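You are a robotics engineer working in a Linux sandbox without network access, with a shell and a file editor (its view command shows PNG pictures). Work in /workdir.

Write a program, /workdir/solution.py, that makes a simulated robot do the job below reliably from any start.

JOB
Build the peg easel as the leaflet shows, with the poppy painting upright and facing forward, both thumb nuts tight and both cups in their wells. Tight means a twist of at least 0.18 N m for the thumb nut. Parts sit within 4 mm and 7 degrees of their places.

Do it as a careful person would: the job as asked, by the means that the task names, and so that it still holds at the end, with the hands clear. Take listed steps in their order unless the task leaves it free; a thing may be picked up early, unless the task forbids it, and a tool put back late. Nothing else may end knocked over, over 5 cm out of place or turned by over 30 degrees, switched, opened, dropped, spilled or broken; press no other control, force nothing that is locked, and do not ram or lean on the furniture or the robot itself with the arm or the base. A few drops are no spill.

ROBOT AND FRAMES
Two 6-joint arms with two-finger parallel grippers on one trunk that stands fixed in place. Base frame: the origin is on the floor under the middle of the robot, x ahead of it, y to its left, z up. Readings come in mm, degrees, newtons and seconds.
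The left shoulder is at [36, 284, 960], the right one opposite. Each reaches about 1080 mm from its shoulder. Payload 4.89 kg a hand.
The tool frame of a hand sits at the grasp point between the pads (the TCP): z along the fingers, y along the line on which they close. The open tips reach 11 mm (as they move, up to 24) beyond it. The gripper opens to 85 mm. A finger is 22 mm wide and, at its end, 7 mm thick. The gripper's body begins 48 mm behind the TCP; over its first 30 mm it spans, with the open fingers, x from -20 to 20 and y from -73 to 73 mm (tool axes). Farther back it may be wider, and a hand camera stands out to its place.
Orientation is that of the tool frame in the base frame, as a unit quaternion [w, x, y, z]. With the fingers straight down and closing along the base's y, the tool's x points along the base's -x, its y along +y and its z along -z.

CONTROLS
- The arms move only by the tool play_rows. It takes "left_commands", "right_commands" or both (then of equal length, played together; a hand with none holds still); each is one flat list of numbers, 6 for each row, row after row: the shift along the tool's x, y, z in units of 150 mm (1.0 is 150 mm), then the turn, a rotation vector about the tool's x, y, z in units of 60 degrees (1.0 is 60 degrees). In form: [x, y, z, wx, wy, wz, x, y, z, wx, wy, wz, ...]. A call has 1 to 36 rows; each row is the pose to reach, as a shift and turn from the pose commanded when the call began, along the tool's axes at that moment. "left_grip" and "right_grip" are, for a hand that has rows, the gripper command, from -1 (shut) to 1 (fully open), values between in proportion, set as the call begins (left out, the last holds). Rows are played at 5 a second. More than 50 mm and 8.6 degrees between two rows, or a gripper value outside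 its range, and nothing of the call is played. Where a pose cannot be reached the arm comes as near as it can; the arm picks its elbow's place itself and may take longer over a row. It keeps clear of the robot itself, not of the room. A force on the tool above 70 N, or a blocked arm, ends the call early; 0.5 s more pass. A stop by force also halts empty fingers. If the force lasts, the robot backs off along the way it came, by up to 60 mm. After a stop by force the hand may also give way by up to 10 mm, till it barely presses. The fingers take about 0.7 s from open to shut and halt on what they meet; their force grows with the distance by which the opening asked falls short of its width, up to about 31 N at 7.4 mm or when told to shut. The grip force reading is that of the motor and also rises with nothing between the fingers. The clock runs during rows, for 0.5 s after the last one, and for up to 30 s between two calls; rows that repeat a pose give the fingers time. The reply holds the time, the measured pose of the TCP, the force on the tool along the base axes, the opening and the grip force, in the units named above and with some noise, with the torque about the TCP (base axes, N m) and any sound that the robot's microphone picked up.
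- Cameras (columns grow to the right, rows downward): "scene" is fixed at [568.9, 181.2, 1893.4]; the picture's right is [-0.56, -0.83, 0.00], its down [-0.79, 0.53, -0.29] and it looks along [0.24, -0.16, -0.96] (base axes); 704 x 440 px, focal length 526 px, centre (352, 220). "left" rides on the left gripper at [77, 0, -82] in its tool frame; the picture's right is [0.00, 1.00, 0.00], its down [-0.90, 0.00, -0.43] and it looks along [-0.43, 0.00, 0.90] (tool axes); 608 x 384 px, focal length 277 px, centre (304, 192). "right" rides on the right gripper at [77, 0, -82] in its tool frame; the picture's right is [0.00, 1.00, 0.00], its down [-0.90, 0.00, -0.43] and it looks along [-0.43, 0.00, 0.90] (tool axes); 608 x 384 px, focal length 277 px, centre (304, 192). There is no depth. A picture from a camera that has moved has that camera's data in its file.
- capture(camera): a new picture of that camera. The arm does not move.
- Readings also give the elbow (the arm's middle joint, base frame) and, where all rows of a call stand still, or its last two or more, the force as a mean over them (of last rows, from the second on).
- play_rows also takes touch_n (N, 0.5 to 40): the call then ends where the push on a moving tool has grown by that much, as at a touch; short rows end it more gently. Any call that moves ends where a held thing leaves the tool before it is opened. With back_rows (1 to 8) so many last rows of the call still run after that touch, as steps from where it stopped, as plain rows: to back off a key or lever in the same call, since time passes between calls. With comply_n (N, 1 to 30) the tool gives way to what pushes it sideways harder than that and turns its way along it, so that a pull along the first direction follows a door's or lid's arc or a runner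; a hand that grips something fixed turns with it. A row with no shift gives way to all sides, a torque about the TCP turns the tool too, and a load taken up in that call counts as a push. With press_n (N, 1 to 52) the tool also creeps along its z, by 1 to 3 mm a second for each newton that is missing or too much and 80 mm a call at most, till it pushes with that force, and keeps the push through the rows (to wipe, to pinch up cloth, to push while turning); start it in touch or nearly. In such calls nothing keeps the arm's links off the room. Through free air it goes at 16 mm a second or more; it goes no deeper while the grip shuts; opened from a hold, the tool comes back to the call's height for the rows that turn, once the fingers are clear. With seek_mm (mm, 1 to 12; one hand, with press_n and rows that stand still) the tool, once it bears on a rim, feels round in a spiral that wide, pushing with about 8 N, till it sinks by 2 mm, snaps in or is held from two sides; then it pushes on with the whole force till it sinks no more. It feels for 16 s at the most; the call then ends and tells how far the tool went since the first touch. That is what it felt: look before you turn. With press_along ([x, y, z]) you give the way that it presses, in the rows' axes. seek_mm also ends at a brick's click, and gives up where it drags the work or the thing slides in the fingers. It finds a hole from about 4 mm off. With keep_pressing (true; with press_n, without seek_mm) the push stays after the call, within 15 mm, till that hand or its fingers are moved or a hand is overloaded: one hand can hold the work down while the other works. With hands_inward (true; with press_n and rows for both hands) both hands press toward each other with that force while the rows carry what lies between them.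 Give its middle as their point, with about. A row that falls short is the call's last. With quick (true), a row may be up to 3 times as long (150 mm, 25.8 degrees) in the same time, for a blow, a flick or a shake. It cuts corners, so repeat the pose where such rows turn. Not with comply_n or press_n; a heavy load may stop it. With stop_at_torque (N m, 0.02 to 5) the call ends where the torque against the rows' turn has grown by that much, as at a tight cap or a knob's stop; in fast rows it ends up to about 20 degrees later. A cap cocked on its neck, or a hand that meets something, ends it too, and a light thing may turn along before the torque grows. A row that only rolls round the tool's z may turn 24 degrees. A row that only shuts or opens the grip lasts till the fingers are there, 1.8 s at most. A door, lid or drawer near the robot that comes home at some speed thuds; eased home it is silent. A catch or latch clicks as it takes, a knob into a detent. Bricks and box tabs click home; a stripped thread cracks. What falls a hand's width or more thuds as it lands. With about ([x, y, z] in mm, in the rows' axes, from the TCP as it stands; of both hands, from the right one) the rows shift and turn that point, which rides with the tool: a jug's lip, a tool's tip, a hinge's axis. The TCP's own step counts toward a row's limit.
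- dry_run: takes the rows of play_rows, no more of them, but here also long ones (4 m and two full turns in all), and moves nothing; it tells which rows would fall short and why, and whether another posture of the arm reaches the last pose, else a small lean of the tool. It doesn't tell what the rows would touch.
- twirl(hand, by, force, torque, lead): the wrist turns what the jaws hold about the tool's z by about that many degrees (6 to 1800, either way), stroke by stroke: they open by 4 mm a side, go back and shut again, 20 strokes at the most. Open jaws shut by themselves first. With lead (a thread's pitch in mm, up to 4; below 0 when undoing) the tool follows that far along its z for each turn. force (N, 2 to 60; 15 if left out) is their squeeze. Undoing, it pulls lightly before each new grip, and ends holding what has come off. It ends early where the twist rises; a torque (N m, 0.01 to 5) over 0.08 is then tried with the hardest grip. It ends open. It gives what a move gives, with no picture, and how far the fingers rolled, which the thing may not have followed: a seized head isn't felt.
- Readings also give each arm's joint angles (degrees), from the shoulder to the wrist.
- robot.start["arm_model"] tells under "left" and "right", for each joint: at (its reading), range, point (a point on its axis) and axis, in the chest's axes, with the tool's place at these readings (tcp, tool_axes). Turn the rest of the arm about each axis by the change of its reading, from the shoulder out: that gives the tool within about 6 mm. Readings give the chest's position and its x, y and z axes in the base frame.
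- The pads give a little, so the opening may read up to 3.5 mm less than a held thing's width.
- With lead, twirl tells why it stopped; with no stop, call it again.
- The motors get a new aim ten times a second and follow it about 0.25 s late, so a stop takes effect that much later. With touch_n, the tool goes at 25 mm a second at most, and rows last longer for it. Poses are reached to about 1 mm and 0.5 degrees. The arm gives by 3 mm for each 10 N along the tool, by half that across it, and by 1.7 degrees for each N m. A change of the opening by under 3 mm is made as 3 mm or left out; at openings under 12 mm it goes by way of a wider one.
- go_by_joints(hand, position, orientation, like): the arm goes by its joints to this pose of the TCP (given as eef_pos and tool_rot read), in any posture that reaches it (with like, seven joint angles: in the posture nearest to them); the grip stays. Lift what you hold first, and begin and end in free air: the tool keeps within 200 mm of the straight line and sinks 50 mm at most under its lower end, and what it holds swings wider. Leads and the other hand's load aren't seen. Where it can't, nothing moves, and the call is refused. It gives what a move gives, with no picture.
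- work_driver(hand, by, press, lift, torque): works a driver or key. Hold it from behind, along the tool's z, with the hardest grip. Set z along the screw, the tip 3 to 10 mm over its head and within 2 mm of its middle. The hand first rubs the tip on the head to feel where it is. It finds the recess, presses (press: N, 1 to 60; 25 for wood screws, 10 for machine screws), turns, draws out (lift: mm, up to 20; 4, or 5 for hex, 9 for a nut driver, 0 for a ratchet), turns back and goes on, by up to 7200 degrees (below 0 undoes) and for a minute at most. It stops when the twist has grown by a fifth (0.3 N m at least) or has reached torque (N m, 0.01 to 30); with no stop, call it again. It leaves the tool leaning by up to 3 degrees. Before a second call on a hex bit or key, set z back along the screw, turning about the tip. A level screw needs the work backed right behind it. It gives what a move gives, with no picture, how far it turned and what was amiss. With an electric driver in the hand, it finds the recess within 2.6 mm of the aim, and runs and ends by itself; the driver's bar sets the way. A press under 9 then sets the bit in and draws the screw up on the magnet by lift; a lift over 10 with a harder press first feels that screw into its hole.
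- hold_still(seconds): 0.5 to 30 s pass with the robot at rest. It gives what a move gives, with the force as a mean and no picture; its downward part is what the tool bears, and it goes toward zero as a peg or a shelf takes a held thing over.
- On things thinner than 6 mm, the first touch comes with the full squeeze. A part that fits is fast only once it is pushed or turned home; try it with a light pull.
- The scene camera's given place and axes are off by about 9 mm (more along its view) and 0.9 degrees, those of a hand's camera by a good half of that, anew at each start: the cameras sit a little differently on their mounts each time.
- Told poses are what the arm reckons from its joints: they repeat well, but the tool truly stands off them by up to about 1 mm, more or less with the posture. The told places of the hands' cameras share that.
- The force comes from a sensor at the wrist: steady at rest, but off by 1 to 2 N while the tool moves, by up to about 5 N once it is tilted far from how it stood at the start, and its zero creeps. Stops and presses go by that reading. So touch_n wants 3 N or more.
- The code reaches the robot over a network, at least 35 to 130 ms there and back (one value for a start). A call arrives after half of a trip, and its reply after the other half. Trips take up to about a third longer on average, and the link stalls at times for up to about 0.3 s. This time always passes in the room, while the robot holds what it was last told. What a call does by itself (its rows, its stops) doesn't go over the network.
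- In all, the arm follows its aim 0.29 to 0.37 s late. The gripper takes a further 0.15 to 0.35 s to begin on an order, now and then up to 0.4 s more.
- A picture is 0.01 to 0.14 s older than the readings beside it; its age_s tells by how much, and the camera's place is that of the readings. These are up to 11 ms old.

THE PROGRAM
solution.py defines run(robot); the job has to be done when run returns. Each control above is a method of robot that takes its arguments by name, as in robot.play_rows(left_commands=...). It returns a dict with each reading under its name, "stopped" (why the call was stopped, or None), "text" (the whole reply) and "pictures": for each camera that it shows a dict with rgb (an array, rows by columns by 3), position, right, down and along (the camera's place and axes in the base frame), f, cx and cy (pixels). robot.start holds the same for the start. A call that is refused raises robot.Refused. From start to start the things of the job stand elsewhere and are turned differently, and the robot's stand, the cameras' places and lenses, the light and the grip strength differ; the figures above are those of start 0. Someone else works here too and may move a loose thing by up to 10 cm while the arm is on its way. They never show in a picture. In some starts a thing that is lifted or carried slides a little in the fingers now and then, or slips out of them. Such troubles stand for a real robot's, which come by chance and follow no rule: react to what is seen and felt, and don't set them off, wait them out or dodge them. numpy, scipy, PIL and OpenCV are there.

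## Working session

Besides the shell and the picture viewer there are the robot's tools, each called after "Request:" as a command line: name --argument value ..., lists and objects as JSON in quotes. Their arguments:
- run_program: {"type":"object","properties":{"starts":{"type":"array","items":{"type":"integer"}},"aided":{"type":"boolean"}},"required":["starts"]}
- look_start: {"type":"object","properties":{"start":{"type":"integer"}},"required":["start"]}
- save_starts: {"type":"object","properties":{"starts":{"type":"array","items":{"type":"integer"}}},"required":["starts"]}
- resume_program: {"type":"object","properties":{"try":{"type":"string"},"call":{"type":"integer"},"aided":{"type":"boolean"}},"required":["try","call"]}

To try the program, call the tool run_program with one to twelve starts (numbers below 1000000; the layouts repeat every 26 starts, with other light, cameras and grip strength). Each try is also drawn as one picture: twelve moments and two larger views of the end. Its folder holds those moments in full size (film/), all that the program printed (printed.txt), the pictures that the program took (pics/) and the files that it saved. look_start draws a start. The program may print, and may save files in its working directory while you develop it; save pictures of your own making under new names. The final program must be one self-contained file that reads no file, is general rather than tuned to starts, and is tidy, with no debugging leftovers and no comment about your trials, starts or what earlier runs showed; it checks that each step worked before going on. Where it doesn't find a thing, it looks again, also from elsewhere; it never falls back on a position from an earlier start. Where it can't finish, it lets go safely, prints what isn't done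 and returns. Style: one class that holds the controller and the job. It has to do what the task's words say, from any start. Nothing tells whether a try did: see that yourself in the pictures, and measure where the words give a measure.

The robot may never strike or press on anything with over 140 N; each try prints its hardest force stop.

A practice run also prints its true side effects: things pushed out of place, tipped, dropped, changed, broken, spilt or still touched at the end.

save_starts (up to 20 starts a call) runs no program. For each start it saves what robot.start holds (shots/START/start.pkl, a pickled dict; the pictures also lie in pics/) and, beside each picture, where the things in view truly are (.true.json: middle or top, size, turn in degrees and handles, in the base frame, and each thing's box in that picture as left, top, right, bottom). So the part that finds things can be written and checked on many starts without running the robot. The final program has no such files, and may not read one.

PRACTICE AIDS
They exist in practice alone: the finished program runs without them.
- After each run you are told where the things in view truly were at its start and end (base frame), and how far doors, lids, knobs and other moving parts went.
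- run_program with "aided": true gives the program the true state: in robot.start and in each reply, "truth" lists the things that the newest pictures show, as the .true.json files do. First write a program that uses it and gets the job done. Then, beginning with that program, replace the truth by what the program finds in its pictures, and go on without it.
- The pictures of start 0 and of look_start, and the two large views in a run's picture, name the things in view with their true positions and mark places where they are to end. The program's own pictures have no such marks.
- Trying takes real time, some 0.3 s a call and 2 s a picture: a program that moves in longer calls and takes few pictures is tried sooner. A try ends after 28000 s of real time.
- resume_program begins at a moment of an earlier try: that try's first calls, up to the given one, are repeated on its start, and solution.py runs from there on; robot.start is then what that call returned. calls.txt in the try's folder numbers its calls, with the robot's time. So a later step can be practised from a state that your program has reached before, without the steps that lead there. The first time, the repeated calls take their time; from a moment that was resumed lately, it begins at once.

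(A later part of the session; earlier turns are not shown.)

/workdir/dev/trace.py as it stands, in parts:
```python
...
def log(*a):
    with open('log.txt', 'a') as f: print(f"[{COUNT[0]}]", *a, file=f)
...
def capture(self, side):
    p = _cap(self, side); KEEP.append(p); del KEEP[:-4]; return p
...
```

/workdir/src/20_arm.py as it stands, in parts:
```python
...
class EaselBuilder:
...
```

```bash
cd /workdir; cat src/80_job.py; cat dev/build.sh dev/trace.py dev/drop.py dev/tx.py dev/t1.py dev/lib.py dev/sub.py dev/fakeall.sh
```

```text
    # ------------------------------------------------------------ the job

    def task(self, model, seat, entry, tight=None, play=0.4, mouths=((0, 0, 0),), hosts=(), way=-MAST[:3, 2],
             slants=STEEP):
        """A part's seat on the base and how it gets there.

        The part goes along way; entry and tight tell how far before the seat it first meets the easel and where its
        mouths (points of the part) have to be right within play. hosts are the sides of the uprights that take it.
        """
        return Record(model=model, seat=seat, entry=entry, tight=tight or entry, play=play, hosts=hosts, way=way,
                      mouths=np.array(mouths, float), slants=slants, depths=(2, 16) if slants is LEVEL else (2,),
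                      yaw=-90 if model is UPRIGHT or model is PEG else 90, twin=EYE, part=None, fast=False, done=False)

    def leaflet(self):
        """The tasks in the order of the leaflet."""
        feet, both = MAST @ shift(z=-SOCKET_DEPTH), (-1, 1)

        def pair(y, z):
            return [(-60, y, z), (60, y, z)]

        return ([self.task(UPRIGHT, feet @ shift(-60 * sign), SOCKET_DEPTH) for sign in both]
                + [self.task(PEG, feet @ shift(-60 * sign, -8, 56) @ turn("x", 90), 26, mouths=[(0, 0, -26)],
                             hosts=[-sign], way=MAST[:3, 1]) for sign in both]
                + [self.task(LEDGE, feet @ shift(0, -11, 63.5), 206.5, 176.5, 0.5, pair(11, 0), both, slants=LEVEL),
                   self.task(PAINTING, feet @ shift(0, -17, 83.5), 15, 10, 0.7, pair(0, 0)),
                   self.task(HOLDER, feet @ shift(0, -11, 204.5), 65.5, 26.5, 0.6, pair(11, 9), both, slants=LEVEL),
                   self.task(RAIL, feet @ shift(z=240), 30, 30, 0.6, pair(0, 0), both, slants=LEVEL)]
                + [self.task(NUT, feet @ shift(60 * sign, 0, 256), 14, hosts=[sign], slants=LEVEL) for sign in both]
                + [self.task(CUP, shift(45 * sign, -78.5, 20), 10, way=-UP) for sign in both])

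    def stand(self, task):
        """Where the base is worked on: between the boards, near the table's edge and away from the next long part.

        With its front away from the robot, it is turned a little so that the nearer arm gets round to the wells.
        """
        x, y = self.table.near + 118, np.mean([board.pose[1, 3] for board in self.all_of(BOARD)])
        yaw = task.yaw + 1.5 * np.degrees(np.arctan2(y, x)) * (task.yaw > 0)
        aside = 25 * np.sign(y - self.middle(self.all_of(UPRIGHT if task.yaw < 0 else LEDGE)[0])[1])
        points, places = carry(inverse(self.base.pose), self.cloud(self.base)), []
        for ahead, left in product(range(0, 60, 10), range(-40, 41, 4)):
            pose = shift(x + ahead, y + left, self.table.height) @ turn("z", yaw)
            room = self.room_among(dots(carry(pose, points)), self.family(self.base), 10)
            places.append((2 * ahead + abs(left - aside) - 20 * room, len(places), pose))
        return min(places)[2]

    def let_go(self, task, keep):
        """Frees the hands, unless keep lets one hold on to its part."""
        for side in SIDES:
            thing, self.aim[side] = self.held[side], self.tool(side)
            if not thing:
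                continue
            if thing is self.base:
                flat = frame(np.r_[thing.pose[:2, 3], self.table.height], UP, thing.pose[:3, 1] * [1, 1, 0])
                if self.still_holds(side):
                    self.set_down(side, flat)
                else:
                    self.draw_back(side, thing.width + 12)
                thing.pose = flat
            elif self.still_holds(side):
                self.withdraw(side, task)
                if not keep:
                    self.put_away(side)
            else:
                height, misses = self.offsets(task, thing.pose)
                if height < task.entry + 30 and length(misses).max() < 8:
                    self.release(side, task, 0.0)
                else:
                    self.lose(thing)
                self.draw_back(side, thing.width + 12)

    def recover(self, task, keep):
        """After a setback: frees the hands and looks where things are."""
        self.let_go(task, keep)
        for side in SIDES:
            if not self.held[side]:
                self.park(side)
        self.inspect(self.base, self.free_hand(self.base))
        while self.lost:
            self.find_again(self.lost[-1])
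            self.lost.pop()

    def review(self):
        """Looks the easel over, and takes up again the tasks whose parts are no longer in place."""
        tasks = [task for task in self.tasks if task.done]
        if not tasks:
            return
        points = self.cloud(self.base)[::6]
        pictures = [picture for side in SIDES for picture in self.look_at(side, points, 340, 1, (35, 50))]
        self.fit_easel(pictures)
        for task in tasks:
            thing = task.part
            shown = max([self.in_sight(p, carry(self.where(thing), thing.model.cloud), thing).mean() for p in pictures] + [0])
            if shown > 0.5 and self.likeness(pictures, thing) < 0.6 * thing.model.enough:
                task.done = bool(self.examine(task)) and self.is_home(task)

    def do(self, task):
        """Sets the base right for a task and mounts its part, unless an earlier task turns out to need doing again."""
        if self.site is None or apart(self.base.pose, self.site)[0] > 35 or task.yaw != self.yaw:
            self.set_base(task)
        if self.next_task() is task:
            self.install(task)
            task.done = True

    def set_base(self, task):
        self.let_go(task, keep=False)
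        self.move_base(self.stand(task))
        self.site, self.yaw = self.base.pose, task.yaw
        self.review()

    def next_task(self):
        """The first task that is open, unless other kinds of parts have been built over its place."""
        tasks = self.tasks[[task.done for task in self.tasks].index(False):] if self.undone() else []
        return tasks[0] if tasks and all(t.model is tasks[0].model for t in tasks if t.done) else None

    def undone(self):
        return [task.model.name for task in self.tasks if not task.done]

    def persist(self, step, task):
        """Does a step, and does it again after each setback."""
        for attempt in range(8):
            try:
                self.doubt = min(max(attempt - 1, 0), 3)
                if attempt:
                    self.recover(task, keep=attempt % 2)
                return step(task)
            except Setback as setback:
                print(f"Setback: {setback}.")
        raise Setback("too many setbacks")

    def build(self):
        self.take_stock()
        for _ in range(2 * len(self.tasks)):
            task = self.next_task()
            if task is None:
                break
            self.persist(self.do, task)
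            if not self.undone():
                self.persist(lambda _: self.review(), task)

    def run(self):
        for step in (self.build, lambda: self.let_go(self.next_task(), keep=False), *(lambda s=s: self.park(s) for s in SIDES)):
            try:
                step()
            except Setback as setback:
                print(f"Cannot go on: {setback}.")
        print("Not done: " + ", ".join(self.undone()) if self.undone() else "The easel is built.")


def run(robot):
    EaselBuilder(robot).run()
#!/bin/bash
# build.sh [dev files...] : joins src pieces into solution.py
cd /workdir; cat src/*.py "$@" > solution.py; python3 -m py_compile solution.py && wc -l solution.py


# ======== development tracer
import pickle, time, os, traceback
np.set_printoptions(precision=2, suppress=True, linewidth=200)
COUNT = [0, 0]
KEEP = []; T0 = time.time()
def log(*a):
    with open('log.txt', 'a') as f: print(f"[{COUNT[0]}]", *a, file=f)
_print = print
def print(*a, **k):
    if not k: log('PRINT', *a)
    _print(*a, **k)
_call = EaselBuilder.call
def call(self, control, **k):
    COUNT[0] += 1
    r = _call(self, control, **k)
    if control == 'capture': COUNT[1] += 1
    extra = {a: (np.round(v, 2).tolist() if not isinstance(v, (str, bool)) else v) for a, v in k.items() if 'commands' not in a and a != 'camera'}
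    side = 'left' if 'left_commands' in k or k.get('hand') == 'left' else 'right'
    sound = [l for l in r['text'].split('\n') if 'sound' in l.lower() or 'heard' in l.lower()]
    if control != 'capture' and control != 'hold_still' and (r.get('stopped') or sound or any('grip' not in a for a in extra) or extra.get(side + '_grip') == -1):
        log('   ', side[0], control if control != 'play_rows' else '', extra, 'pos', np.array(self.reading[side + '_eef_pos']), 'F', np.array(self.reading[side + '_force']), 'T', np.array(self.reading[side + '_torque']),
            'gap', self.reading[side + '_finger_gap'], (r.get('stopped') or '').replace('the force on the tool changed by as much as was asked','TOUCH').split('; the commanded')[0][:250], *sound, {a: v for a, v in r.items() if not a.startswith(('left_', 'right_', 'chest', 'pictures', 'truth', 'text', 'stopped', 'left j', 'right j')) and a != 't'} or '')
    return r
EaselBuilder.call = call
def wrap(name, before=None, after=None):
    f = getattr(EaselBuilder, name)
    def g(self, *a, **k):
        if before: before(self, *a, **k)
        try: r = f(self, *a, **k)
        except Setback as e:
            if not getattr(e, 'told', 0): e.told = 1; log('SETBACK in', name, ':', e)
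            raise
        if after: after(self, r, *a, **k)
        return r
    setattr(EaselBuilder, name, g)
def overlay(b, p, things, scale=2):
    o = cv2.resize(p.rgb, None, fx=scale, fy=scale, interpolation=cv2.INTER_CUBIC)
    for t in things:
        m = b.match(p, t, 2.5)
        if m:
            for u, n, f, w in zip(m.pixels, m.normals, m.offsets, m.weights):
                cv2.circle(o, tuple(np.int32((u - n * f + .5) * scale)), 1, (0, 0, 255) if abs(f) < 1 and w > .3 else (255, 0, 255), -1)
    return o
def snap(b, pics, things, tag):
    if pics: cv2.imwrite(f'o{COUNT[0]:04d}_{tag}.jpg', np.hstack([overlay(b, p, things) for p in pics[:3]])[..., ::-1], [1, 85])
def slim(pics): return [Record(**{**vars(p), 'layers': {}}) for p in pics]
def state(b): return {k: v for k, v in vars(b).items() if k != 'robot'}
ALL_MODELS = [BASE, UPRIGHT, LEDGE, HOLDER, RAIL, PAINTING, PEG, NUT, CUP, BLOCK, BOARD, RACK]
class Pk(pickle.Pickler):
    def persistent_id(self, o): return next((m.name for m in ALL_MODELS if m is o), None)
class Un(pickle.Unpickler):
    def persistent_load(self, n): return next(m for m in ALL_MODELS if m.name == n)
def checkpoint(b, tag, extra=None):
    with open(f'c{COUNT[0]:04d}_{tag}.pkl', 'wb') as f: Pk(f).dump((state(b), COUNT[0], extra))
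def restore(b, path):
    st, COUNT[0], extra = Un(open(path, 'rb')).load(); vars(b).update(st); return extra
def yaw_of(T): return np.degrees(np.arctan2(T[1, 0], T[0, 0]))
def told(b, t): return f"{t.model.name} {b.middle(t)} yaw {yaw_of(b.where(t)):.1f} tilt {angle(b.where(t)[:3, 2], UP):.1f}"
wrap('take_stock', after=lambda b, r: (log('stock', b.table, [untwist(b.mount[s]) for s in SIDES]), checkpoint(b, 'stock')))
wrap('inspect', after=lambda b, r, t, s: (log('inspect', s, told(b, t), 'like', round(b.likeness(r, t), 2), len(r)), snap(b, r, [t], 'inspect_' + t.model.name)))
wrap('find_again', before=lambda b, t: log('FIND AGAIN', told(b, t)), after=lambda b, r, t: log('  found', told(b, t)))
wrap('grasp', before=lambda b, t, p, pics: log('grasp', p.side, t.model.name, 'cost', round(p.cost, 1), 'open', p.opening, 'tip', carry(p.grasp.pose, [0, 0, tip(p.grasp.width)]), 'z', p.grasp.pose[:3, 2], 'x', p.grasp.pose[:3, 0], 'DETOUR' * hasattr(p, 'place')))
_cap = EaselBuilder.capture
def capture(self, side):
    p = _cap(self, side); KEEP.append(p); del KEEP[:-4]; return p
EaselBuilder.capture = capture
G0 = {}
wrap('measure_grip', before=lambda b, s: G0.update(g=b.held[s].grip), after=lambda b, r, s: (log('  grip', 'like', round(r, 2), 'change', untwist(shift(z=-12) @ b.held[s].grip @ inverse(G0['g']) @ shift(z=12))), snap(b, KEEP[-1:], [b.held[s]], 'grip')))
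def fe0(b, pics, part=None):
    G0.update(g=part and (part.grip if part.seat is None else part.seat), b=b.base.pose)
    if KEEP_FITS and (part or not any(b.held.values())): checkpoint(b, 'fit', (slim(pics), part))
def fe1(b, r, pics, part=None):
    if part is None and any(b.held.values()): return
    ups = [t for t in b.all_of(UPRIGHT) if t.seat is not None]; h = [part] if part else []
    ch = '' if not part else untwist(shift(z=-12) @ part.grip @ inverse(G0['g']) @ shift(z=12)) if part.seat is None else untwist(inverse(part.meant) @ part.seat)
    log('  fit base', untwist(inverse(G0['b']) @ b.base.pose), 'part', ch, 'like', np.array([[b.likeness([p], t) for p in pics] for t in [b.base] + h]).ravel(),
        'tops', *[(inverse(MAST)[:3, :3] @ (carry(t.seat, [0, 0, 240]) - carry(t.meant, [0, 0, 240]))).round(1) for t in ups])
    snap(b, pics, b.family(b.base) + h, 'fit')
KEEP_FITS = False
wrap('fit_easel', fe0, fe1)
for n in ('travel', 'fetch', 'bring', 'move_base', 'align'): wrap(n)
def tr(b, *names):
    for t in b.reading.get('truth', []):
        if any(n in t['name'] for n in names) and 'board' not in t['name'] and 'leaflet' not in t['name']: log('    TRUE', t['name'], t['centre'], t['yaw'], t['tilt'], 'on mast', carry(inverse(b.base.pose @ MAST @ shift(z=-SOCKET_DEPTH)), t['centre']).round(1))

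wrap('fit_grip', before=lambda b, s, P: G0.update(g2=b.held[s].grip), after=lambda b, r, s, P: len(P) > 1 and log('  grip2', 'like', round(r, 2), 'change', untwist(shift(z=-12) @ b.held[s].grip @ inverse(G0['g2']) @ shift(z=12))))
def pl1(b, r, side, poses, gap=None, **k):
    if not r and not k and apart(b.tool(side), b.aim[side])[0] > 3: log('  SHORT', side, b.aim[side][:3, 3], apart(b.tool(side), b.aim[side]), *[l for l in b.reading['text'].split('\n') if 'row ' in l])
wrap('play', after=pl1)

def al1(b, r, side, task):
    log('  aligned', untwist(inverse(b.base.pose @ b.seat_of(task, task.twin, task.tight + 4)) @ b.held[side].pose))
wrap('align', after=al1)
wrap('advance', after=lambda b, r, side, task, *a, **k: log('  left', round(b.height_left(side, task), 1)))
wrap('enter', after=lambda b, r, side, task, feel: log('  entered', r, round(b.height_left(side, task), 1)))
def ex1(b, r, task):
    if r:
        h, m = b.offsets(task, b.where(task.part))
        log('EXAMINED', task.model.name, 'like', round(b.likeness(r, task.part), 2), 'height', round(h, 1), 'miss', length(m).round(1), 'lean', round(angle(task.part.seat[:3, 2], task.part.meant[:3, 2]), 1), 'HOME' if b.is_home(task) else 'not home'); snap(b, r, b.family(b.base), 'examine')
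    else: log('EXAMINED', task.model.name, 'GONE'); snap(b, KEEP[-3:], b.family(b.base), 'examine')
    tr(b, task.model.name)
wrap('examine', after=ex1)
wrap('install', before=lambda b, task: (log('=== install', task.model.name, 't', b.reading['t'], 'real', round(time.time() - T0)), checkpoint(b, 'install')))
wrap('move_base', before=lambda b, goal: (log('=== move base'), checkpoint(b, 'move')))
wrap('recover', before=lambda b, task, keep: checkpoint(b, 'recover'))
for n in ('observe', 'put_away', 'lay_down', 'take_hold_again', 'tighten', 'check_hold'): wrap(n)

wrap('survey', before=lambda b, jitter: log('survey; known', [t.model.name for t in b.things]))
wrap('review', before=lambda b: log('review'), after=lambda b, r: (log('reviewed', [t.done for t in b.tasks]), snap(b, KEEP[-2:], b.family(b.base), 'review')))
wrap('run', after=lambda b, r: log('END t', b.reading['t'], 'real', round(time.time() - T0), 'pics', COUNT[1]))
def pegs(b):
    M = inverse(b.base.pose @ MAST @ shift(z=-SOCKET_DEPTH))
    return [carry(M, t['centre']).round(1).tolist() for t in b.reading.get('truth', []) if t['name'] == 'easel peg']
def st1(b, r, side, goal, gap, sink=0, **k):
    T = np.array(b.reading[side + '_torque']) @ b.aim[side][:3, :3]
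    if gap > 30: log('     back t', b.reading['t'], 'j', b.reading[side + '_joint angles'][6])
    else: log('     stroke t', b.reading['t'], 'j', b.reading[side + '_joint angles'][6], 'Tz', round(T[2], 3), 'other F', b.force(OTHER[side]))
wrap('stroke', after=st1)
wrap('choose_hands', after=lambda b, p, t: log('  hands', p.side, p.end, round(p.cost, 1), p.grasp.pose[:3, 2], p.grasp.pose[:3, 0]))
wrap('tighten', after=lambda b, r, t, p: log('  tightened', t.fast, 't', b.reading['t']))
wrap('capture', after=lambda b, r, s: b.tasks[7].done and pegs(b) and log('     pegs', b.reading['t'], pegs(b)))

# ======== practice: lets go of a carried part on purpose
RNG = np.random.default_rng(0)
def seed(b):
    global RNG
    RNG = np.random.default_rng(int(abs(np.sum(b.robot.start['pictures']['scene']['position']) * 1000)) + SALT)
SALT = 0
WANT = [lambda b, thing: False]
_follow = EaselBuilder.follow
def follow(self, side, way):
    thing = self.held[side]
    if not (thing and WANT[0](self, thing)): return _follow(self, side, way)
    rows = [p for a, b in zip(way, way[1:]) for p in self.joint_leg(side, a, b, 28)]
    k = int(RNG.integers(1, max(len(rows) - 2, 2)))
    self.play(side, rows[:k]); log('DROP', thing.model.name, 'at', self.middle(thing), 'row', k, 'of', len(rows))
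    self.play(side, rows[k:k + 6], min(self.gap(side) + 14, 85)); self.set_gap(side, 0)
    raise Setback('dropped on purpose')
EaselBuilder.follow = follow
TRUE_NAME = {'base': 'easel base', 'upright': 'easel upright', 'ledge': 'canvas ledge', 'holder': 'top canvas holder', 'rail': 'head rail', 'painting': 'poppy field painting', 'peg': 'easel peg', 'nut': 'thumb nut', 'cup': 'dipper cup'}
SEEN = []
wrap('capture', after=lambda b, r, s: SEEN.append((r, b.reading.get('truth', []))) or SEEN.__delitem__(slice(0, -40)))
def true_of(b, thing, since=0):
    others = [b.middle(t) for t in b.all_of(thing.model) if t is not thing]
    for p, T in SEEN[since:][::-1]:
        T = [t for t in T if t['name'] == TRUE_NAME[thing.model.name] and all(length(o - t['centre']) > 8 for o in others)]
        if T: return T[0]

def wake(robot, path):
    b = EaselBuilder(robot); reading = b.reading; restore(b, path); b.reading = reading; b.doubt = 0
    b.aim = {s: b.tool(s) for s in SIDES}
    return b
def truths(b):
    T = {}
    for t in b.reading.get('truth', []): T.setdefault(t['name'], []).append(t)
    return T
def probe(b, side, tag=''):
    p = b.capture(side); b.fit_easel([p]) if 0 else 0
    T = truths(b); out = []
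    M = inverse(b.base.pose @ MAST @ shift(z=-SOCKET_DEPTH))
    for n in ('easel peg', 'easel upright', 'canvas ledge', 'easel base', 'thumb nut'):
        for t in sorted(T.get(n, []), key=lambda t: t['centre'][1]):
            c = carry(M, t['centre'])
            if abs(c[0]) < 100: out.append(f"{n.split()[-1][:3]} {c.round(1)} {t['yaw']:.0f}/{t['tilt']}")
    log('PROBE', tag, ' | '.join(out)); return p
def prep():
    pass

def run(robot):
    b = EaselBuilder(robot); seed(b); b.take_stock()
    b.move_base(b.stand(b.tasks[4]))
    order = [10, 11] + list(RNG.permutation([0, 2, 3, 4, 6, 7, 8, 9])) + [5]
    used = []
    for k in order:
        task = b.tasks[k]; thing = next(t for t in b.all_of(task.model) if not any(t is u for u in used)); used.append(thing)
        try:
            log('=== test', task.model.name)
            pictures = b.inspect(thing, b.free_hand(thing))
            plan = b.choose(thing, thing.pose, b.seat_costs(thing, task)) or b.choose(thing, thing.pose, {s: [0] * len(task.model.grasps) for s in SIDES})
            if not plan: log('no plan'); continue
            b.take(thing, plan, pictures); side = plan.side
            cost, twin = b.seat_option(side, thing, task, thing.grip, thing.width)
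            goal = b.approach(task, twin, thing.grip, task.entry + 20) if cost < np.inf else shift(*b.base.pose[:3, 3] + [0, 0, 150] - b.aim[side][:3, 3]) @ b.aim[side]
            if task.model is CUP and RNG.random() < 0.8:
                for _ in range(30):
                    goal = shift(b.table.near + RNG.uniform(90, 200), b.aim[side][1, 3] + RNG.uniform(-100, 100) + SIDES[side] * 150 * (RNG.random() < .5), 740 + RNG.uniform(70, 170)) @ turn('z', RNG.uniform(0, 360)) @ turn('y', 180 + RNG.uniform(-75, 75))
                    if b.route(side, goal) is not None: b.travel(side, goal); goal = shift(z=20) @ goal; break
            WANT[0] = lambda b, t: True
            try: b.travel(side, goal)
            except Setback: pass
            WANT[0] = lambda b, t: False
            b.lose(thing); b.lost.clear(); b.draw_back(side, 85); SEEN.clear()
            centre = np.r_[b.middle(thing)[:2], 750]; side = b.free_hand(thing)
            wide = b.look_at(side, centre + np.vstack([ring(70, 8)[0], ring(130, 8)[0]]), 330, 3, (10, 25), thing)
            t = true_of(b, thing)
            if t is None:
                for s in SIDES: b.park(s); b.capture(s)
                t = true_of(b, thing)
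            log('LANDED', task.model.name, t and (t['centre'], t['yaw'], t['tilt']), 'from', centre)
            if t is None or t['centre'][2] < 700: b.things = [q for q in b.things if q is not thing]; continue
            before = thing.pose
            thing.pose = shift(*t['centre']) @ turn('z', t['yaw']) @ turn('x', t['tilt']) @ shift(*-thing.model.middle)
            close = b.look_at(b.free_hand(thing), carry(thing.pose, thing.model.cloud[::3]), 165 + 0.7 * thing.model.radius, 3, without=thing)
            rough, thing.pose = thing.pose, before
            checkpoint(b, 'drop', (thing, slim(wide), slim(close), true_of(b, thing), k))
            thing.pose = rough
        except Setback as e:
            log('SKIP', e)
            for s in SIDES:
                b.aim[s] = b.tool(s)
                if b.held[s]: b.draw_back(s, 85)
import pickle,sys,types,time,glob; sys.path.insert(0,'/workdir'); sys.path.insert(0,'/workdir/dev')
open('/workdir/tmp/all.py','w').write(''.join(open(f).read() for f in sorted(glob.glob('/workdir/src/*.py'))))
exec(compile(''.join(open(f).read() for f in sorted(glob.glob('/workdir/src/*.py'))),'/workdir/tmp/all.py','exec'),globals())
from mont import mont,save
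from truth import truth
np.set_printoptions(precision=2,suppress=True,linewidth=170)
def builder(s): return EaselBuilder(types.SimpleNamespace(start=pickle.load(open(f'/workdir/shots/{s%26}/start.pkl','rb'))))
def draw(b,p,things,scale=2):
    o=cv2.resize(p.rgb,None,fx=scale,fy=scale,interpolation=cv2.INTER_CUBIC)
    for t in things:
        m=b.match(p,t,2.5)
        if m:
            for u,n,f,w in zip(m.pixels,m.normals,m.offsets,m.weights):
                cv2.circle(o,tuple(np.int32((u-n*f+.5)*scale)),1,(0,0,255) if abs(f)<1 and w>.3 else (255,0,0),-1)
    return o
def yaw_of(T): return np.degrees(np.arctan2(T[1,0],T[0,0]))
NAMES={'base':'easel base','upright':'easel upright','ledge':'canvas ledge','holder':'top canvas holder','rail':'head rail','painting':'poppy field painting','peg':'easel peg','nut':'thumb nut','cup':'dipper cup'}
MODELS={m.name:m for m in (BASE,UPRIGHT,LEDGE,HOLDER,RAIL,PAINTING,PEG,NUT,CUP,BLOCK,BOARD,RACK)}
def err(s,t):
    c=carry(t.pose,t.model.middle); T=[q for q in truth(s%26) if q['name']==NAMES.get(t.model.name) or (t.model is BOARD and 'board' in q['name'])]
    if not T: return f'{c}'
    q=min(T,key=lambda q:length(c-q['centre']))
    return f"{c-q['centre']} yaw {yaw_of(t.pose):.1f}/{q['yaw']} tilt {angle(t.pose[:3,2],UP):.0f}/{q['tilt']}"
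def crop(b,p,t,size=200,dots=True,centre=None,radius=None):
    pose=b.pose_in(p,t); c=carry(pose,t.model.middle) if centre is None else centre
    u,d=project(p,b.lens(p),c); r=(radius or t.model.radius*1.35)*p.f/max(d,1); k=size/(2*r)
    if d<30 or not(0<u[0]<608 and 0<u[1]<384): return None
    M=np.array([[k,0,size/2-k*u[0]],[0,k,size/2-k*u[1]]]); o=cv2.warpAffine(p.rgb,M,(size,size),flags=cv2.INTER_CUBIC)
    m=b.match(p,t,2.5) if dots else None
    if m:
        for q,n,f,w in zip(m.pixels,m.normals,m.offsets,m.weights):
            cv2.circle(o,tuple(np.int32(np.round(M@np.r_[q-n*f,1]))),1,(0,0,255) if abs(f)<1 and w>.3 else (255,0,255),-1)
    return o
def world(s):
    b=builder(s); b.mount,T=pickle.load(open(f'/workdir/tmp/w{s}.pkl','rb')); b.things=[b.new_thing(MODELS[n],p) for n,p in T]; b.base=b.things[0]; return b
class Un(pickle.Unpickler):
    def persistent_load(self, n): return MODELS[n]
def load(path):
    import solution
    st,n,extra=Un(open(path,'rb')).load(); b=builder(0); vars(b).update(st); return b,extra
def why(b,side,poses,gap,without=()):
    j,sp=b.solve_joints(side,poses); best=(99,)
    if sp.min()<3: return f'reach {sp.round()} {j[np.argmin(sp)].round()}'
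    for k,pose in enumerate(poses):
        balls=b.body(side,pose,gap); balls[:,3]+=4*(balls[:,3]>12)
        h=(balls[:,2]-740-balls[:,3])*6; i=np.argmin(h)
        if h[i]<best[0]: best=(round(h[i],1),'table',k,carry(inverse(pose),balls[i,:3]).round(),balls[i,3])
        for t in b.things:
            if any(t is w for w in without): continue
            for place,half,r in t.model.solids:
                d=(distances(balls[:,:3],b.where(t)@place,half,r)-balls[:,3])*(6 if t.model is BOARD else 1); i=np.argmin(d)
                if d[i]<best[0]: best=(round(d[i],1),t.model.name,k,carry(inverse(pose),balls[i,:3]).round(),balls[i,3])
    return best
import json
def pics_of(b,run,upto,first=1):
    out=[]
    for f in sorted(glob.glob(f'/workdir/runs/{run}/pics/*.png')):
        n,side=f.split('/')[-1][:-4].split('_')
        if side=='scene' or not first<=int(n)<=upto: continue
        s=json.load(open(f[:-4]+'.json')); told=frame(s['position'],s['along'],s['down']); o=OTHER[side]
        out.append(Record(side=side,rgb=cv2.imread(f)[...,::-1].copy(),f=s['f'],gap=85,layers={},centre=np.array([s['cx'],s['cy']])-.5,told=told,error=EYE,tools={side:told@inverse(LENS),o:b.rest_pose(o)},other=b.body(o,b.rest_pose(o),85),n=int(n)))
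    return out
def sub(p,a,b,n=1):
    p='/workdir/src/'+p; s=open(p).read(); assert a in s,(p,a); open(p,'w').write(s.replace(a,b) if n==0 else s.replace(a,b,n))
def swap(p,start,end,new):
    p='/workdir/src/'+p; s=open(p).read(); a=s.index(start); b=s.index(end,a+1) if end else len(s); open(p,'w').write(s[:a]+new+s[b:])
#!/bin/bash
cd /workdir; export OMP_NUM_THREADS=1 OPENBLAS_NUM_THREADS=1
printf '%s\n' "$@" | xargs -P 2 -I{} sh -c 'python3 dev/fake.py {} > tmp/fake_{}.txt 2>&1'
for s in "$@"; do awk '/^  calls/{f=1} f||/^(start|Setback|Cannot|Not done|Traceback|[A-Za-z]*Error)/' tmp/fake_$s.txt | cut -c1-190; done
```

```bash
cd /workdir; head -c 5000 dev/fake.py; echo; cat dev/drops.py | head -60
```

```text
# kinematic stand-in: no vision, no physics; checks row limits, reach and clearance of everything that is played
exec(open('/workdir/dev/lib.py').read())
def layout(s):
    T=truth(s%26); g=lambda n:[t for t in T if n in t['name'] and 'board' not in t['name']]
    at=lambda m,t,R: shift(*t['centre'])@turn('z',t['yaw'])@R@shift(*-m.middle)
    out=[(BASE,shift(*g('base')[0]['centre'][:2],740)@turn('z',g('base')[0]['yaw']))]
    u=max(g('easel upright'),key=lambda t:t['centre'][1]); L=shift(*u['centre'][:2],740)@turn('z',u['yaw']+90)@shift(-3,40)
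    p=g('poppy')[0]; R=shift(*p['centre'][:2],740)@turn('z',p['yaw']+180)@shift(0,95)
    out+=[(BOARD,L),(BOARD,R),(BLOCK,L@shift(80,90,6)),(PAINTING,at(PAINTING,p,EYE)),(RACK,at(PAINTING,p,EYE))]
    out+=[(UPRIGHT,at(UPRIGHT,t,turn('x',-90))) for t in g('easel upright')]
    def edge_tilt(t):
        c=np.array(t['centre']); best=None
        for B in (L,R):
            q=carry(inverse(B),c)
            for k,h in ((0,150),(1,130)):
                d=abs(abs(q[k])-h)+max(abs(q[1-k])-280+h,0)
                if best is None or d<best[0]: best=(d,B[:3,k]*np.sign(q[k]))
        return spin(np.cross(UP,best[1])*t['tilt'])
    for m,n in ((LEDGE,'ledge'),(HOLDER,'holder'),(RAIL,'rail'),(CUP,'cup')):
        out+=[(m,shift(*t['centre'])@edge_tilt(t)@turn('z',t['yaw'])@shift(*-m.middle)) for t in g(n)]
    out+=[(PEG,at(PEG,t,turn('x',t['tilt']))) for t in g('peg')]+[(NUT,at(NUT,t,turn('x',t['tilt']))) for t in g('nut')]
    x=(L[0,3]+R[0,3])/2
    return out,min((610,660,710),key=lambda n:abs(n+200-x)),x+170
class Pk(pickle.Pickler):
    def persistent_id(self,o): return next((m.name for m in MODELS.values() if m is o),None)
def resume(s,k):
    b=Fake(s); vars(b).update(Un(open(f'/workdir/tmp/f{s}_{k}.pkl','rb')).load()); b.t0=time.time(); return b,b.tasks[k]
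class Fake(EaselBuilder):
    verbose=True; views=None
    def __init__(self,s):
        super().__init__(types.SimpleNamespace(start=pickle.load(open(f'/workdir/shots/{s%26}/start.pkl','rb'))))
        self.s=s; self.n=self.pics=self.rows=0; self.notes=[]; self.w=0; self.true_aim=dict(self.aim); self.t0=time.time(); self.target=None; self.off=0; self.hi=0
    def note(self,*a):
        self.notes.append(' '.join(map(str,a)))
        if self.verbose: print(f'  [{self.n} {time.time()-self.t0:.0f}s]',*a,flush=True)
    def take_stock(self):
        T,self.table.near,self.table.far=layout(self.s); self.things=[self.new_thing(m,p) for m,p in T]; self.base=self.things[0]
    def call(self,control,**a):
        self.n+=1; reply={'stopped':None,'text':''}
        if control=='twirl':
            for t in self.all_of(NUT):
                if t.seat is not None: t.seat=t.meant
            self.put(a['hand'],self.aim[a['hand']]@shift(z=0)); return {'stopped':'twist','fingers rolled':10}
        for side in SIDES:
            if side+'_commands' in a:
                rows=np.reshape(a[side+'_commands'],(-1,6))*[150,150,150,60,60,60]; poses=[self.true_aim[side]]+[self.true_aim[side]@twist(r) for r in rows]; self.rows+=len(rows)
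                st=np.array([apart(p,q) for p,q in zip(poses,poses[1:])]).max(0); rolls=np.abs(rows[:,[0,1,3,4]]).max()==0
                if st[0]>50 or st[1]>(24 if rolls else 8.6): self.note('!ROW',st)
                if 'stop_at_torque' in a:
                    self.strokes=getattr(self,'strokes',0)+1
                    if self.strokes%7==0: reply['stopped']='torque'
                j,sp=self.solve_joints(side,poses[1:])
                if sp.min()<-3: self.note('!REACH',side,sp.min().round(),j[np.argmin(sp)].round(),poses[-1][:3,3])
                if side+'_grip' in a: self.reading[side+'_finger_gap']=(a[side+'_grip']+1)*42.5 or self.w
                h=self.held[side]; other=self.other_arm(side); skip=[self.target,getattr(self,'nut',None)]+(self.family(h) if h else [])
                for p in poses[1:]:
                    B=self.body(side,p,self.gap(side)); r=self.room(B,skip); o=self.between(self.body(side,p,self.gap(side),self.load(side)),other)
                    if r<-1 or o<0: self.note('!HIT',side,round(r,1),round(o,1),why(self,side,[p,p],self.gap(side),skip),sys._getframe(3).f_code.co_name); break
                    if h:
                        c=carry(p@h.grip,h.model.middle); self.off+=c[0]<self.table.near+10; self.hi+=1
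                self.put(side,poses[-1])
        for side,thing in self.held.items():
            if thing: thing.pose=self.tool(side)@thing.grip
        return reply
    def put(self,side,p):
        self.true_aim[side]=p; self.reading[side+'_eef_pos']=p[:3,3]; self.reading[side+'_tool_rot']=np.roll(Rotation.from_matrix(p[:3,:3]).as_quat(),1)
    def capture(self,side):
        self.n+=1; self.pics+=1; o=OTHER[side]
        return Record(side=side,rgb=np.zeros((384,608,3),np.uint8),f=277,gap=self.gap(side),layers={},centre=np.array([304,192.]),told=self.aim[side]@LENS,error=EYE,tools=dict(self.aim),other=self.body(o,self.aim[o],self.gap(o)))
    def fit(self,*a,
import sys; A=sys.argv[1:]; sys.argv=['x']; __name__='x'
exec(open('/workdir/dev/fake.py').read())
# drops.py start task rest count : the part of that task lies anywhere near, in that rest
s,k,r,n=map(int,A); rng=np.random.default_rng(s+k+r)
for i in range(n):
    b,task=resume(s,k); b.verbose=False; b.snap=lambda:0; b.notes=[]; b.n=0
    ts=[t for t in b.loose() if t.model is task.model]; t=ts[0]
    for o in ts[1:]: b.things=[x for x in b.things if x is not o]
    P=b.free_places(t,t.model.rests[r]); t.pose=P[rng.integers(len(P))]; t.pose=shift(*t.pose[:3,3])@turn('z',rng.uniform(-8,8))@shift(*-t.pose[:3,3])@t.pose
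    d=f'{t.model.name} rest {r} at {b.middle(t).round()} z {t.pose[:3,2].round(1)} x {t.pose[:3,0].round(1)}'
    try: b.install(task); res='ok'
    except Setback as e: res='FAIL '+str(e)
    print(d,res,'detours',sum('DETOUR' in x for x in b.notes),f'{time.time()-b.t0:.0f}s',[x[:60] for x in b.notes if x[0]=='!'][:2],flush=True)
```

```bash
cd /workdir; ls runs/028_start15 | head -80; grep -nE "===|SETBACK|SKIP|DROP|LANDED|SHORT|force|stopped" runs/028_start15/log.txt | cut -c1-260 | head -70
```

```text
c0029_move.pkl
c0029_stock.pkl
c0091_drop.pkl
c0124_drop.pkl
c0160_drop.pkl
c0190_drop.pkl
c0264_drop.pkl
calls.txt
film
film.png
log.txt
o0034_inspect_base.jpg
o0053_inspect_base.jpg
o0062_inspect_cup.jpg
o0073_grip.jpg
o0097_inspect_cup.jpg
o0105_grip.jpg
o0128_inspect_rail.jpg
o0137_grip.jpg
o0164_inspect_ledge.jpg
o0172_grip.jpg
o0237_inspect_upright.jpg
o0246_grip.jpg
o0273_inspect_peg.jpg
o0291_inspect_holder.jpg
o0300_grip.jpg
o0334_inspect_nut.jpg
o0342_grip.jpg
o0369_inspect_nut.jpg
o0379_grip.jpg
o0403_inspect_peg.jpg
o0412_grip.jpg
o0432_inspect_painting.jpg
o0441_grip.jpg
pics
printed.txt
solution.py
3:[29] === move base
8:[45]     r  {'touch_n': 4} pos [ 717.4 -117.   788.2] F [-0.4 -0.4 -1.7] T [ 0.03 -0.02 -0.02] gap 38.1 stopped in row 5 (right hand): TOUCH 
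10:[53] === test cup
16:[74] DROP cup at [ 786.73 -102.55  841.69] row 18 of 24
18:[76] SETBACK in travel : dropped on purpose
19:[85] LANDED cup ([773.0, -91.0, 768.0], 91.0, 49) from [ 795.63 -184.95  750.  ]
20:[91] === test cup
26:[108] DROP cup at [ 712.23 -354.06  822.12] row 1 of 4
28:[110] SETBACK in travel : dropped on purpose
29:[117] LANDED cup ([707.0, -360.0, 761.0], -109.0, 0) from [ 712.32 -354.24  750.  ]
30:[124] === test rail
36:[138] DROP rail at [798.63  43.62 898.61] row 9 of 22
39:[140] SETBACK in travel : dropped on purpose
40:[152] LANDED rail ([782.0, -1.0, 752.0], -10.0, 9) from [739.59 -36.25 750.  ]
41:[160] === test ledge
47:[173] DROP ledge at [ 739.85 -158.77  984.77] row 12 of 18
50:[175] SETBACK in travel : dropped on purpose
51:[183] LANDED ledge ([763.0, -155.0, 803.0], 14.0, 16) from [ 672.89 -106.79  750.  ]
52:[190] === test upright
61:[247] DROP upright at [ 849.79  -88.16 1006.12] row 24 of 33
64:[249] SETBACK in travel : dropped on purpose
65:[258] LANDED upright ([980.0, -159.0, 748.0], -166.0, 90) from [749.45 -68.79 750.  ]
66:[264] === test peg
71:[283]   SHORT right [863.04 268.57 783.49] (np.float64(18.810905841982635), np.float64(1.3146706595856477))
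72:[284]   SHORT right [863.04 268.57 783.49] (np.float64(19.744776291254986), np.float64(1.5629374569436398))
73:[285]   SHORT right [834.23 241.27 830.32] (np.float64(18.913451542522715), np.float64(1.1853647618011534))
74:[285] SETBACK in grasp : the fingers missed the peg
75:[285] SKIP the fingers missed the peg
76:[285] === test holder
82:[301] DROP holder at [ 706.47 -130.3  1031.99] row 17 of 20
85:[303] SETBACK in travel : dropped on purpose
86:[312] LANDED holder ([307.0, 34.0, 36.0], -148.0, 162) from [ 673.55 -105.39  750.  ]
87:[312] === test nut
95:[346] DROP nut at [779.78 132.36 900.97] row 9 of 20
98:[348] SETBACK in travel : dropped on purpose
99:[362] LANDED nut None from [731.08  22.22 750.  ]
100:[362] === test nut
105:[377]   SHORT left [712.02 295.4  766.47] (np.float64(4.326877953205561), np.float64(0.15212782474536474))
107:[380] DROP nut at [737.81 205.16 834.38] row 6 of 25
109:[382] SETBACK in travel : dropped on purpose
110:[395] LANDED nut None from [741.69  83.   750.  ]
111:[395] === test peg
117:[413] DROP peg at [776.21 326.44 801.23] row 3 of 24
119:[415] SETBACK in travel : dropped on purpose
120:[427] LANDED peg None from [804.46 202.32 750.  ]
121:[427] === test painting
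127:[442] DROP painting at [ 723.82 -147.42  933.17] row 19 of 22
130:[444] SETBACK in travel : dropped on purpose
131:[457] LANDED painting None from [ 702.31 -114.32  750.  ]
```

```bash
cd /workdir; (export OMP_NUM_THREADS=1 OPENBLAS_NUM_THREADS=1; for s in $(seq 0 25); do python3 dev/fake.py $s > tmp/fake_$s.txt 2>&1; done) > /dev/null 2>&1 &
sed -n 64,100p runs/028_start15/log.txt | cut -c1-300; sed -n 270,288p runs/028_start15/calls.txt | cut -c1-250; cat runs/028_start15/printed.txt | head
```

```text
[249] SETBACK in travel : dropped on purpose
[258] LANDED upright ([980.0, -159.0, 748.0], -166.0, 90) from [749.45 -68.79 750.  ]
[264] === test peg
[273] inspect left peg [877.48 282.77 762.18] yaw -20.4 tilt 0.8 like 0.79 3
[273] grasp right peg cost 9.5 open 23 tip [0.31 0.   3.5 ] z [-0.82  0.   -0.57] x [ 0.57  0.   -0.82] 
[282]     r  {'touch_n': 6} pos [864.2 270.1 801.7] F [ 3.4  1.9 -1.3] T [-0.07  0.23  0.12] gap 22.9  {'the right forearm leant on something, up to 62 N': '', 'hardest press of base, trunk or arm so far': '62 N'}
[283]     r  {'right_grip': -1.0} pos [864.2 270.1 802.2] F [ 3.3  1.7 -1.6] T [-0.02  0.21  0.11] gap 0.0  {'the right forearm leant on something, up to 65 N': '', 'hardest press of base, trunk or arm so far': '65 N'}
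[283]   SHORT right [863.04 268.57 783.49] (np.float64(18.810905841982635), np.float64(1.3146706595856477))
[284]   SHORT right [863.04 268.57 783.49] (np.float64(19.744776291254986), np.float64(1.5629374569436398))
[285]   SHORT right [834.23 241.27 830.32] (np.float64(18.913451542522715), np.float64(1.1853647618011534))
[285] SETBACK in grasp : the fingers missed the peg
[285] SKIP the fingers missed the peg
[285] === test holder
[291] inspect right holder [ 874.56 -402.19  757.18] yaw -3.5 tilt 0.1 like 0.95 2
[291] grasp right holder cost 1.4 open 68 tip [0. 0. 3.] z [ 0.  0. -1.] x [-1.  0. -0.] 
[297]     r  {'touch_n': 6} pos [ 875.  -402.3  768.4] F [ 0.3 -0.4  0.3] T [ 0.07  0.06 -0.03] gap 68.4  {'hardest press of base, trunk or arm so far': '67 N'}
[298]     r  {'right_grip': -1.0} pos [ 875.  -402.3  768.5] F [ 0.4 -0.2  0.3] T [ 0.05  0.14 -0.03] gap 53.9  {'hardest press of base, trunk or arm so far': '67 N'}
[300]   grip like 0.73 change [ 0.83 -0.22 -0.35 -0.87  0.16 -0.17]
[301] DROP holder at [ 706.47 -130.3  1031.99] row 17 of 20
[302]     r  {'right_grip': 0.6} pos [ 670.9 -103.7 1066.4] F [ 0.3 -0.5 -0.1] T [ 0.1   0.04 -0.01] gap 68.4  heard: thud, thud, thud {'heard': 'thud, thud, thud', 'hardest press of base, trunk or arm so far': '67 N'}
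[303]     r  {'right_grip': -1.0} pos [ 671.1 -103.9 1066.8] F [ 0.4 -0.8 -0.4] T [0.12 0.06 0.  ] gap 0.0  {'hardest press of base, trunk or arm so far': '67 N'}
[303] SETBACK in travel : dropped on purpose
[312] LANDED holder ([307.0, 34.0, 36.0], -148.0, 162) from [ 673.55 -105.39  750.  ]
[312] === test nut
[320] FIND AGAIN peg [877.52 282.55 762.12] yaw -135.6 tilt 0.6
[326]   found peg [937.62 350.82 748.41] yaw 135.7 tilt 90.5
[334] inspect left nut [800.82 287.41 747.64] yaw -18.4 tilt 4.1 like 0.89 3
[334] grasp left nut cost 2.7 open 40 tip [0. 0. 3.] z [ 0.  0. -1.] x [1. 0. 0.] 
[339]     l  {'touch_n': 6} pos [800.  289.5 767.7] F [-0.5  1.   2.8] T [-0.22  0.02  0.  ] gap 40.0  {'hardest press of base, trunk or arm so far': '67 N'}
[340]     l  {'left_grip': -1.0} pos [800.7 289.3 769.6] F [-0.1  0.9  5.5] T [-0.26 -0.05 -0.03] gap 26.0  {'hardest press of base, trunk or arm so far': '67 N'}
[342]   grip like 0.77 change [ 0.39 -0.41  0.34  0.09  1.58 -0.  ]
[346] DROP nut at [779.78 132.36 900.97] row 9 of 20
[347]     l  {'left_grip': -0.06} pos [ 728.1   23.1 1009.4] F [ 0.5  1.1 -0.3] T [-0.14  0.06 -0.05] gap 39.6  heard: thud {'heard': 'thud', 'hardest press of base, trunk or arm so far': '67 N'}
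[348]     l  {'left_grip': -1.0} pos [ 728.3   23.4 1009.2] F [ 0.3  1.1 -0.1] T [-0.15  0.03 -0.04] gap 0.0  {'hardest press of base, trunk or arm so far': '67 N'}
[348] SETBACK in travel : dropped on purpose
[362] LANDED nut None from [731.08  22.22 750.  ]
[362] === test nut
270 549.0 s capture
271 551.7 s play_rows
272 554.0 s play_rows
273 554.2 s capture
274 560.9 s play_rows
275 563.9 s play_rows
276 565.9 s play_rows
277 570.2 s play_rows
278 571.4 s play_rows
279 575.7 s play_rows
280 575.9 s capture
281 577.6 s play_rows
282 579.6 s play_rows
283 581.2 s play_rows
284 583.5 s play_rows
285 585.3 s play_rows
286 588.6 s play_rows
287 591.5 s play_rows
288 593.3 s play_rows
```

```bash
cd /workdir; cat > dev/t1.py <<'E'

def run(robot):
    b = EaselBuilder(robot)
    log({k: v for k, v in robot.start.items() if k not in ('pictures', 'arm_model', 'truth')})
    robot.capture(camera='scene'); robot.capture(camera='left')
E
dev/build.sh dev/trace.py dev/t1.py; grep -rn "leant" runs/*/log.txt | cut -c1-330 | head -20
```

```text
2278 solution.py
runs/028_start15/log.txt:69:[282]     r  {'touch_n': 6} pos [864.2 270.1 801.7] F [ 3.4  1.9 -1.3] T [-0.07  0.23  0.12] gap 22.9  {'the right forearm leant on something, up to 62 N': '', 'hardest press of base, trunk or arm so far': '62 N'}
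runs/028_start15/log.txt:70:[283]     r  {'right_grip': -1.0} pos [864.2 270.1 802.2] F [ 3.3  1.7 -1.6] T [-0.02  0.21  0.11] gap 0.0  {'the right forearm leant on something, up to 65 N': '', 'hardest press of base, trunk or arm so far': '65 N'}
```

Request:
resume_program --try "028_start15" --call 282 --aided true

```text
start 15: the program ran to its end; ended at 580 s after 2 calls; force stops 0; side effects: ez base is still touched; picture: runs/029_start15/film.png
truly, at the start (base frame, mm): easel base middle [811.0, -126.0, 770.0], turned -92.0 degrees; easel upright middle [813.0, 105.0, 754.0], turned -90.0 degrees; easel peg middle [761.0, 366.0, 748.0], turned 89.0 degrees; dipper cup middle [653.0, 212.0, 759.0], turned 34.0 degrees; easel upright middle [813.0, 49.0, 754.0], turned -90.0 degrees; easel peg middle [877.0, 283.0, 762.0], turned -165.0 degrees; dipper cup middle [668.0, -422.0, 759.0], turned -154.0 degrees; canvas ledge middle [835.0, -309.0, 760.0], turned -3.0 degrees; poppy field painting middle [824.0, -492.0, 811.0], turned 177.0 degrees; top canvas holder middle [874.0, -401.0, 757.0], turned -3.0 degrees; head rail middle [850.0, 165.0, 754.0], turned 0.0 degrees; thumb nut middle [797.0, 283.0, 747.0], turned -31.0 degrees; thumb nut middle [712.0, 294.0, 747.0], turned 57.0 degrees; upright parts board middle [810.0, 145.0, 758.0], turned -90.0 degrees; ledge parts board middle [829.0, -398.0, 753.0], turned -93.0 degrees
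truly, at the end (base frame, mm): easel base middle [752.0, -107.0, 769.0], turned 71.0 degrees; easel upright middle [814.0, 110.0, 754.0], turned -91.0 degrees; easel peg middle [761.0, 366.0, 748.0], turned 89.0 degrees; dipper cup middle [796.0, -82.0, 768.0], turned 86.0 degrees; easel upright middle [980.0, -159.0, 748.0], turned -166.0 degrees; easel peg middle [877.0, 283.0, 762.0], turned -165.0 degrees; dipper cup middle [707.0, -360.0, 761.0], turned -109.0 degrees; canvas ledge middle [783.0, -143.0, 803.0], turned 11.0 degrees; poppy field painting middle [824.0, -492.0, 811.0], turned 177.0 degrees; top canvas holder middle [874.0, -401.0, 757.0], turned -3.0 degrees; head rail middle [787.0, 11.0, 753.0], turned -18.0 degrees; thumb nut middle [800.0, 288.0, 747.0], turned -26.0 degrees; thumb nut middle [712.0, 294.0, 747.0], turned 57.0 degrees; upright parts board middle [812.0, 150.0, 758.0], turned -91.0 degrees; peg easel leaflet middle [1161.0, 141.0, 873.0], turned -76.0 degrees
```

```bash
cd /workdir; cat runs/029_start15/log.txt | cut -c1-1500; ls runs/029_start15/pics runs/029_start15/film
```

```text
[0] {'stopped': None, 'text': "t: 579.6\nleft_eef_pos: [498.7, 470.0, 1042.6]\nleft_tool_rot: [0.001, 0.002, 1.0, -0.001]\nleft_force: [-0.2, 1.9, 0.3]\nleft_torque: [-0.26, -0.04, -0.01]\nleft_finger_gap: 85.1\nleft_gripper_force: 0.1\nleft_joint angles: [-24.1, -7.7, 0.0, 112.1, 104.3, 89.9, -24.3]\nleft_elbow: [11.1, 389.9, 1381.0]\nright_eef_pos: [863.9, 269.9, 801.6]\nright_tool_rot: [0.441, -0.336, 0.814, 0.176]\nright_force: [3.4, 1.9, -1.3]\nright_torque: [-0.07, 0.23, 0.12]\nright_finger_gap: 22.9\nright_gripper_force: 0.1\nright_joint angles: [30.8, 86.6, 0.0, 23.4, 165.9, 78.8, -8.1]\nright_elbow: [420.8, -197.0, 984.9]\nright joints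 allow a turn about the tool's z of: [180.0, -160.0]\nthe right forearm leant on something, up to 62 N\nchest position: [-1.8, -0.2, 959.9]\nchest axes: [[1.0, 0.0, 0.0019], [0.0, 1.0, 0.0003], [-0.0019, -0.0003, 1.0]]\nhardest press of base, trunk or arm so far: 62 N", 't': 579.6, 'left_eef_pos': [498.7, 470.0, 1042.6], 'left_tool_rot': [0.001, 0.002, 1.0, -0.001], 'left_force': [-0.2, 1.9, 0.3], 'left_torque': [-0.26, -0.04, -0.01], 'left_finger_gap': 85.1, 'left_gripper_force': 0.1, 'left_joint angles': [-24.1, -7.7, 0.0, 112.1, 104.3, 89.9, -24.3], 'left_elbow': [11.1, 389.9, 1381.0], 'right_eef_pos': [863.9, 269.9, 801.6], 'right_tool_rot': [0.441, -0.336, 0.814, 0.176], 'right_force': [3.4, 1.9, -1.3], 'right_torque': [-0.07, 0.23, 0.12], 'right_finger_gap': 22.9, 'right_gripper_force': 0.1, 'right_joint angles': [30.8, 86.6, 0.0,
runs/029_start15/film:
00_0s.png
01_27s.png
02_76s.png
03_101s.png
04_129s.png
05_167s.png
06_202s.png
07_254s.png
08_316s.png
09_398s.png
10_505s.png
11_580s.png

runs/029_start15/pics:
325_scene.json
325_scene.png
326_left.json
326_left.png
```

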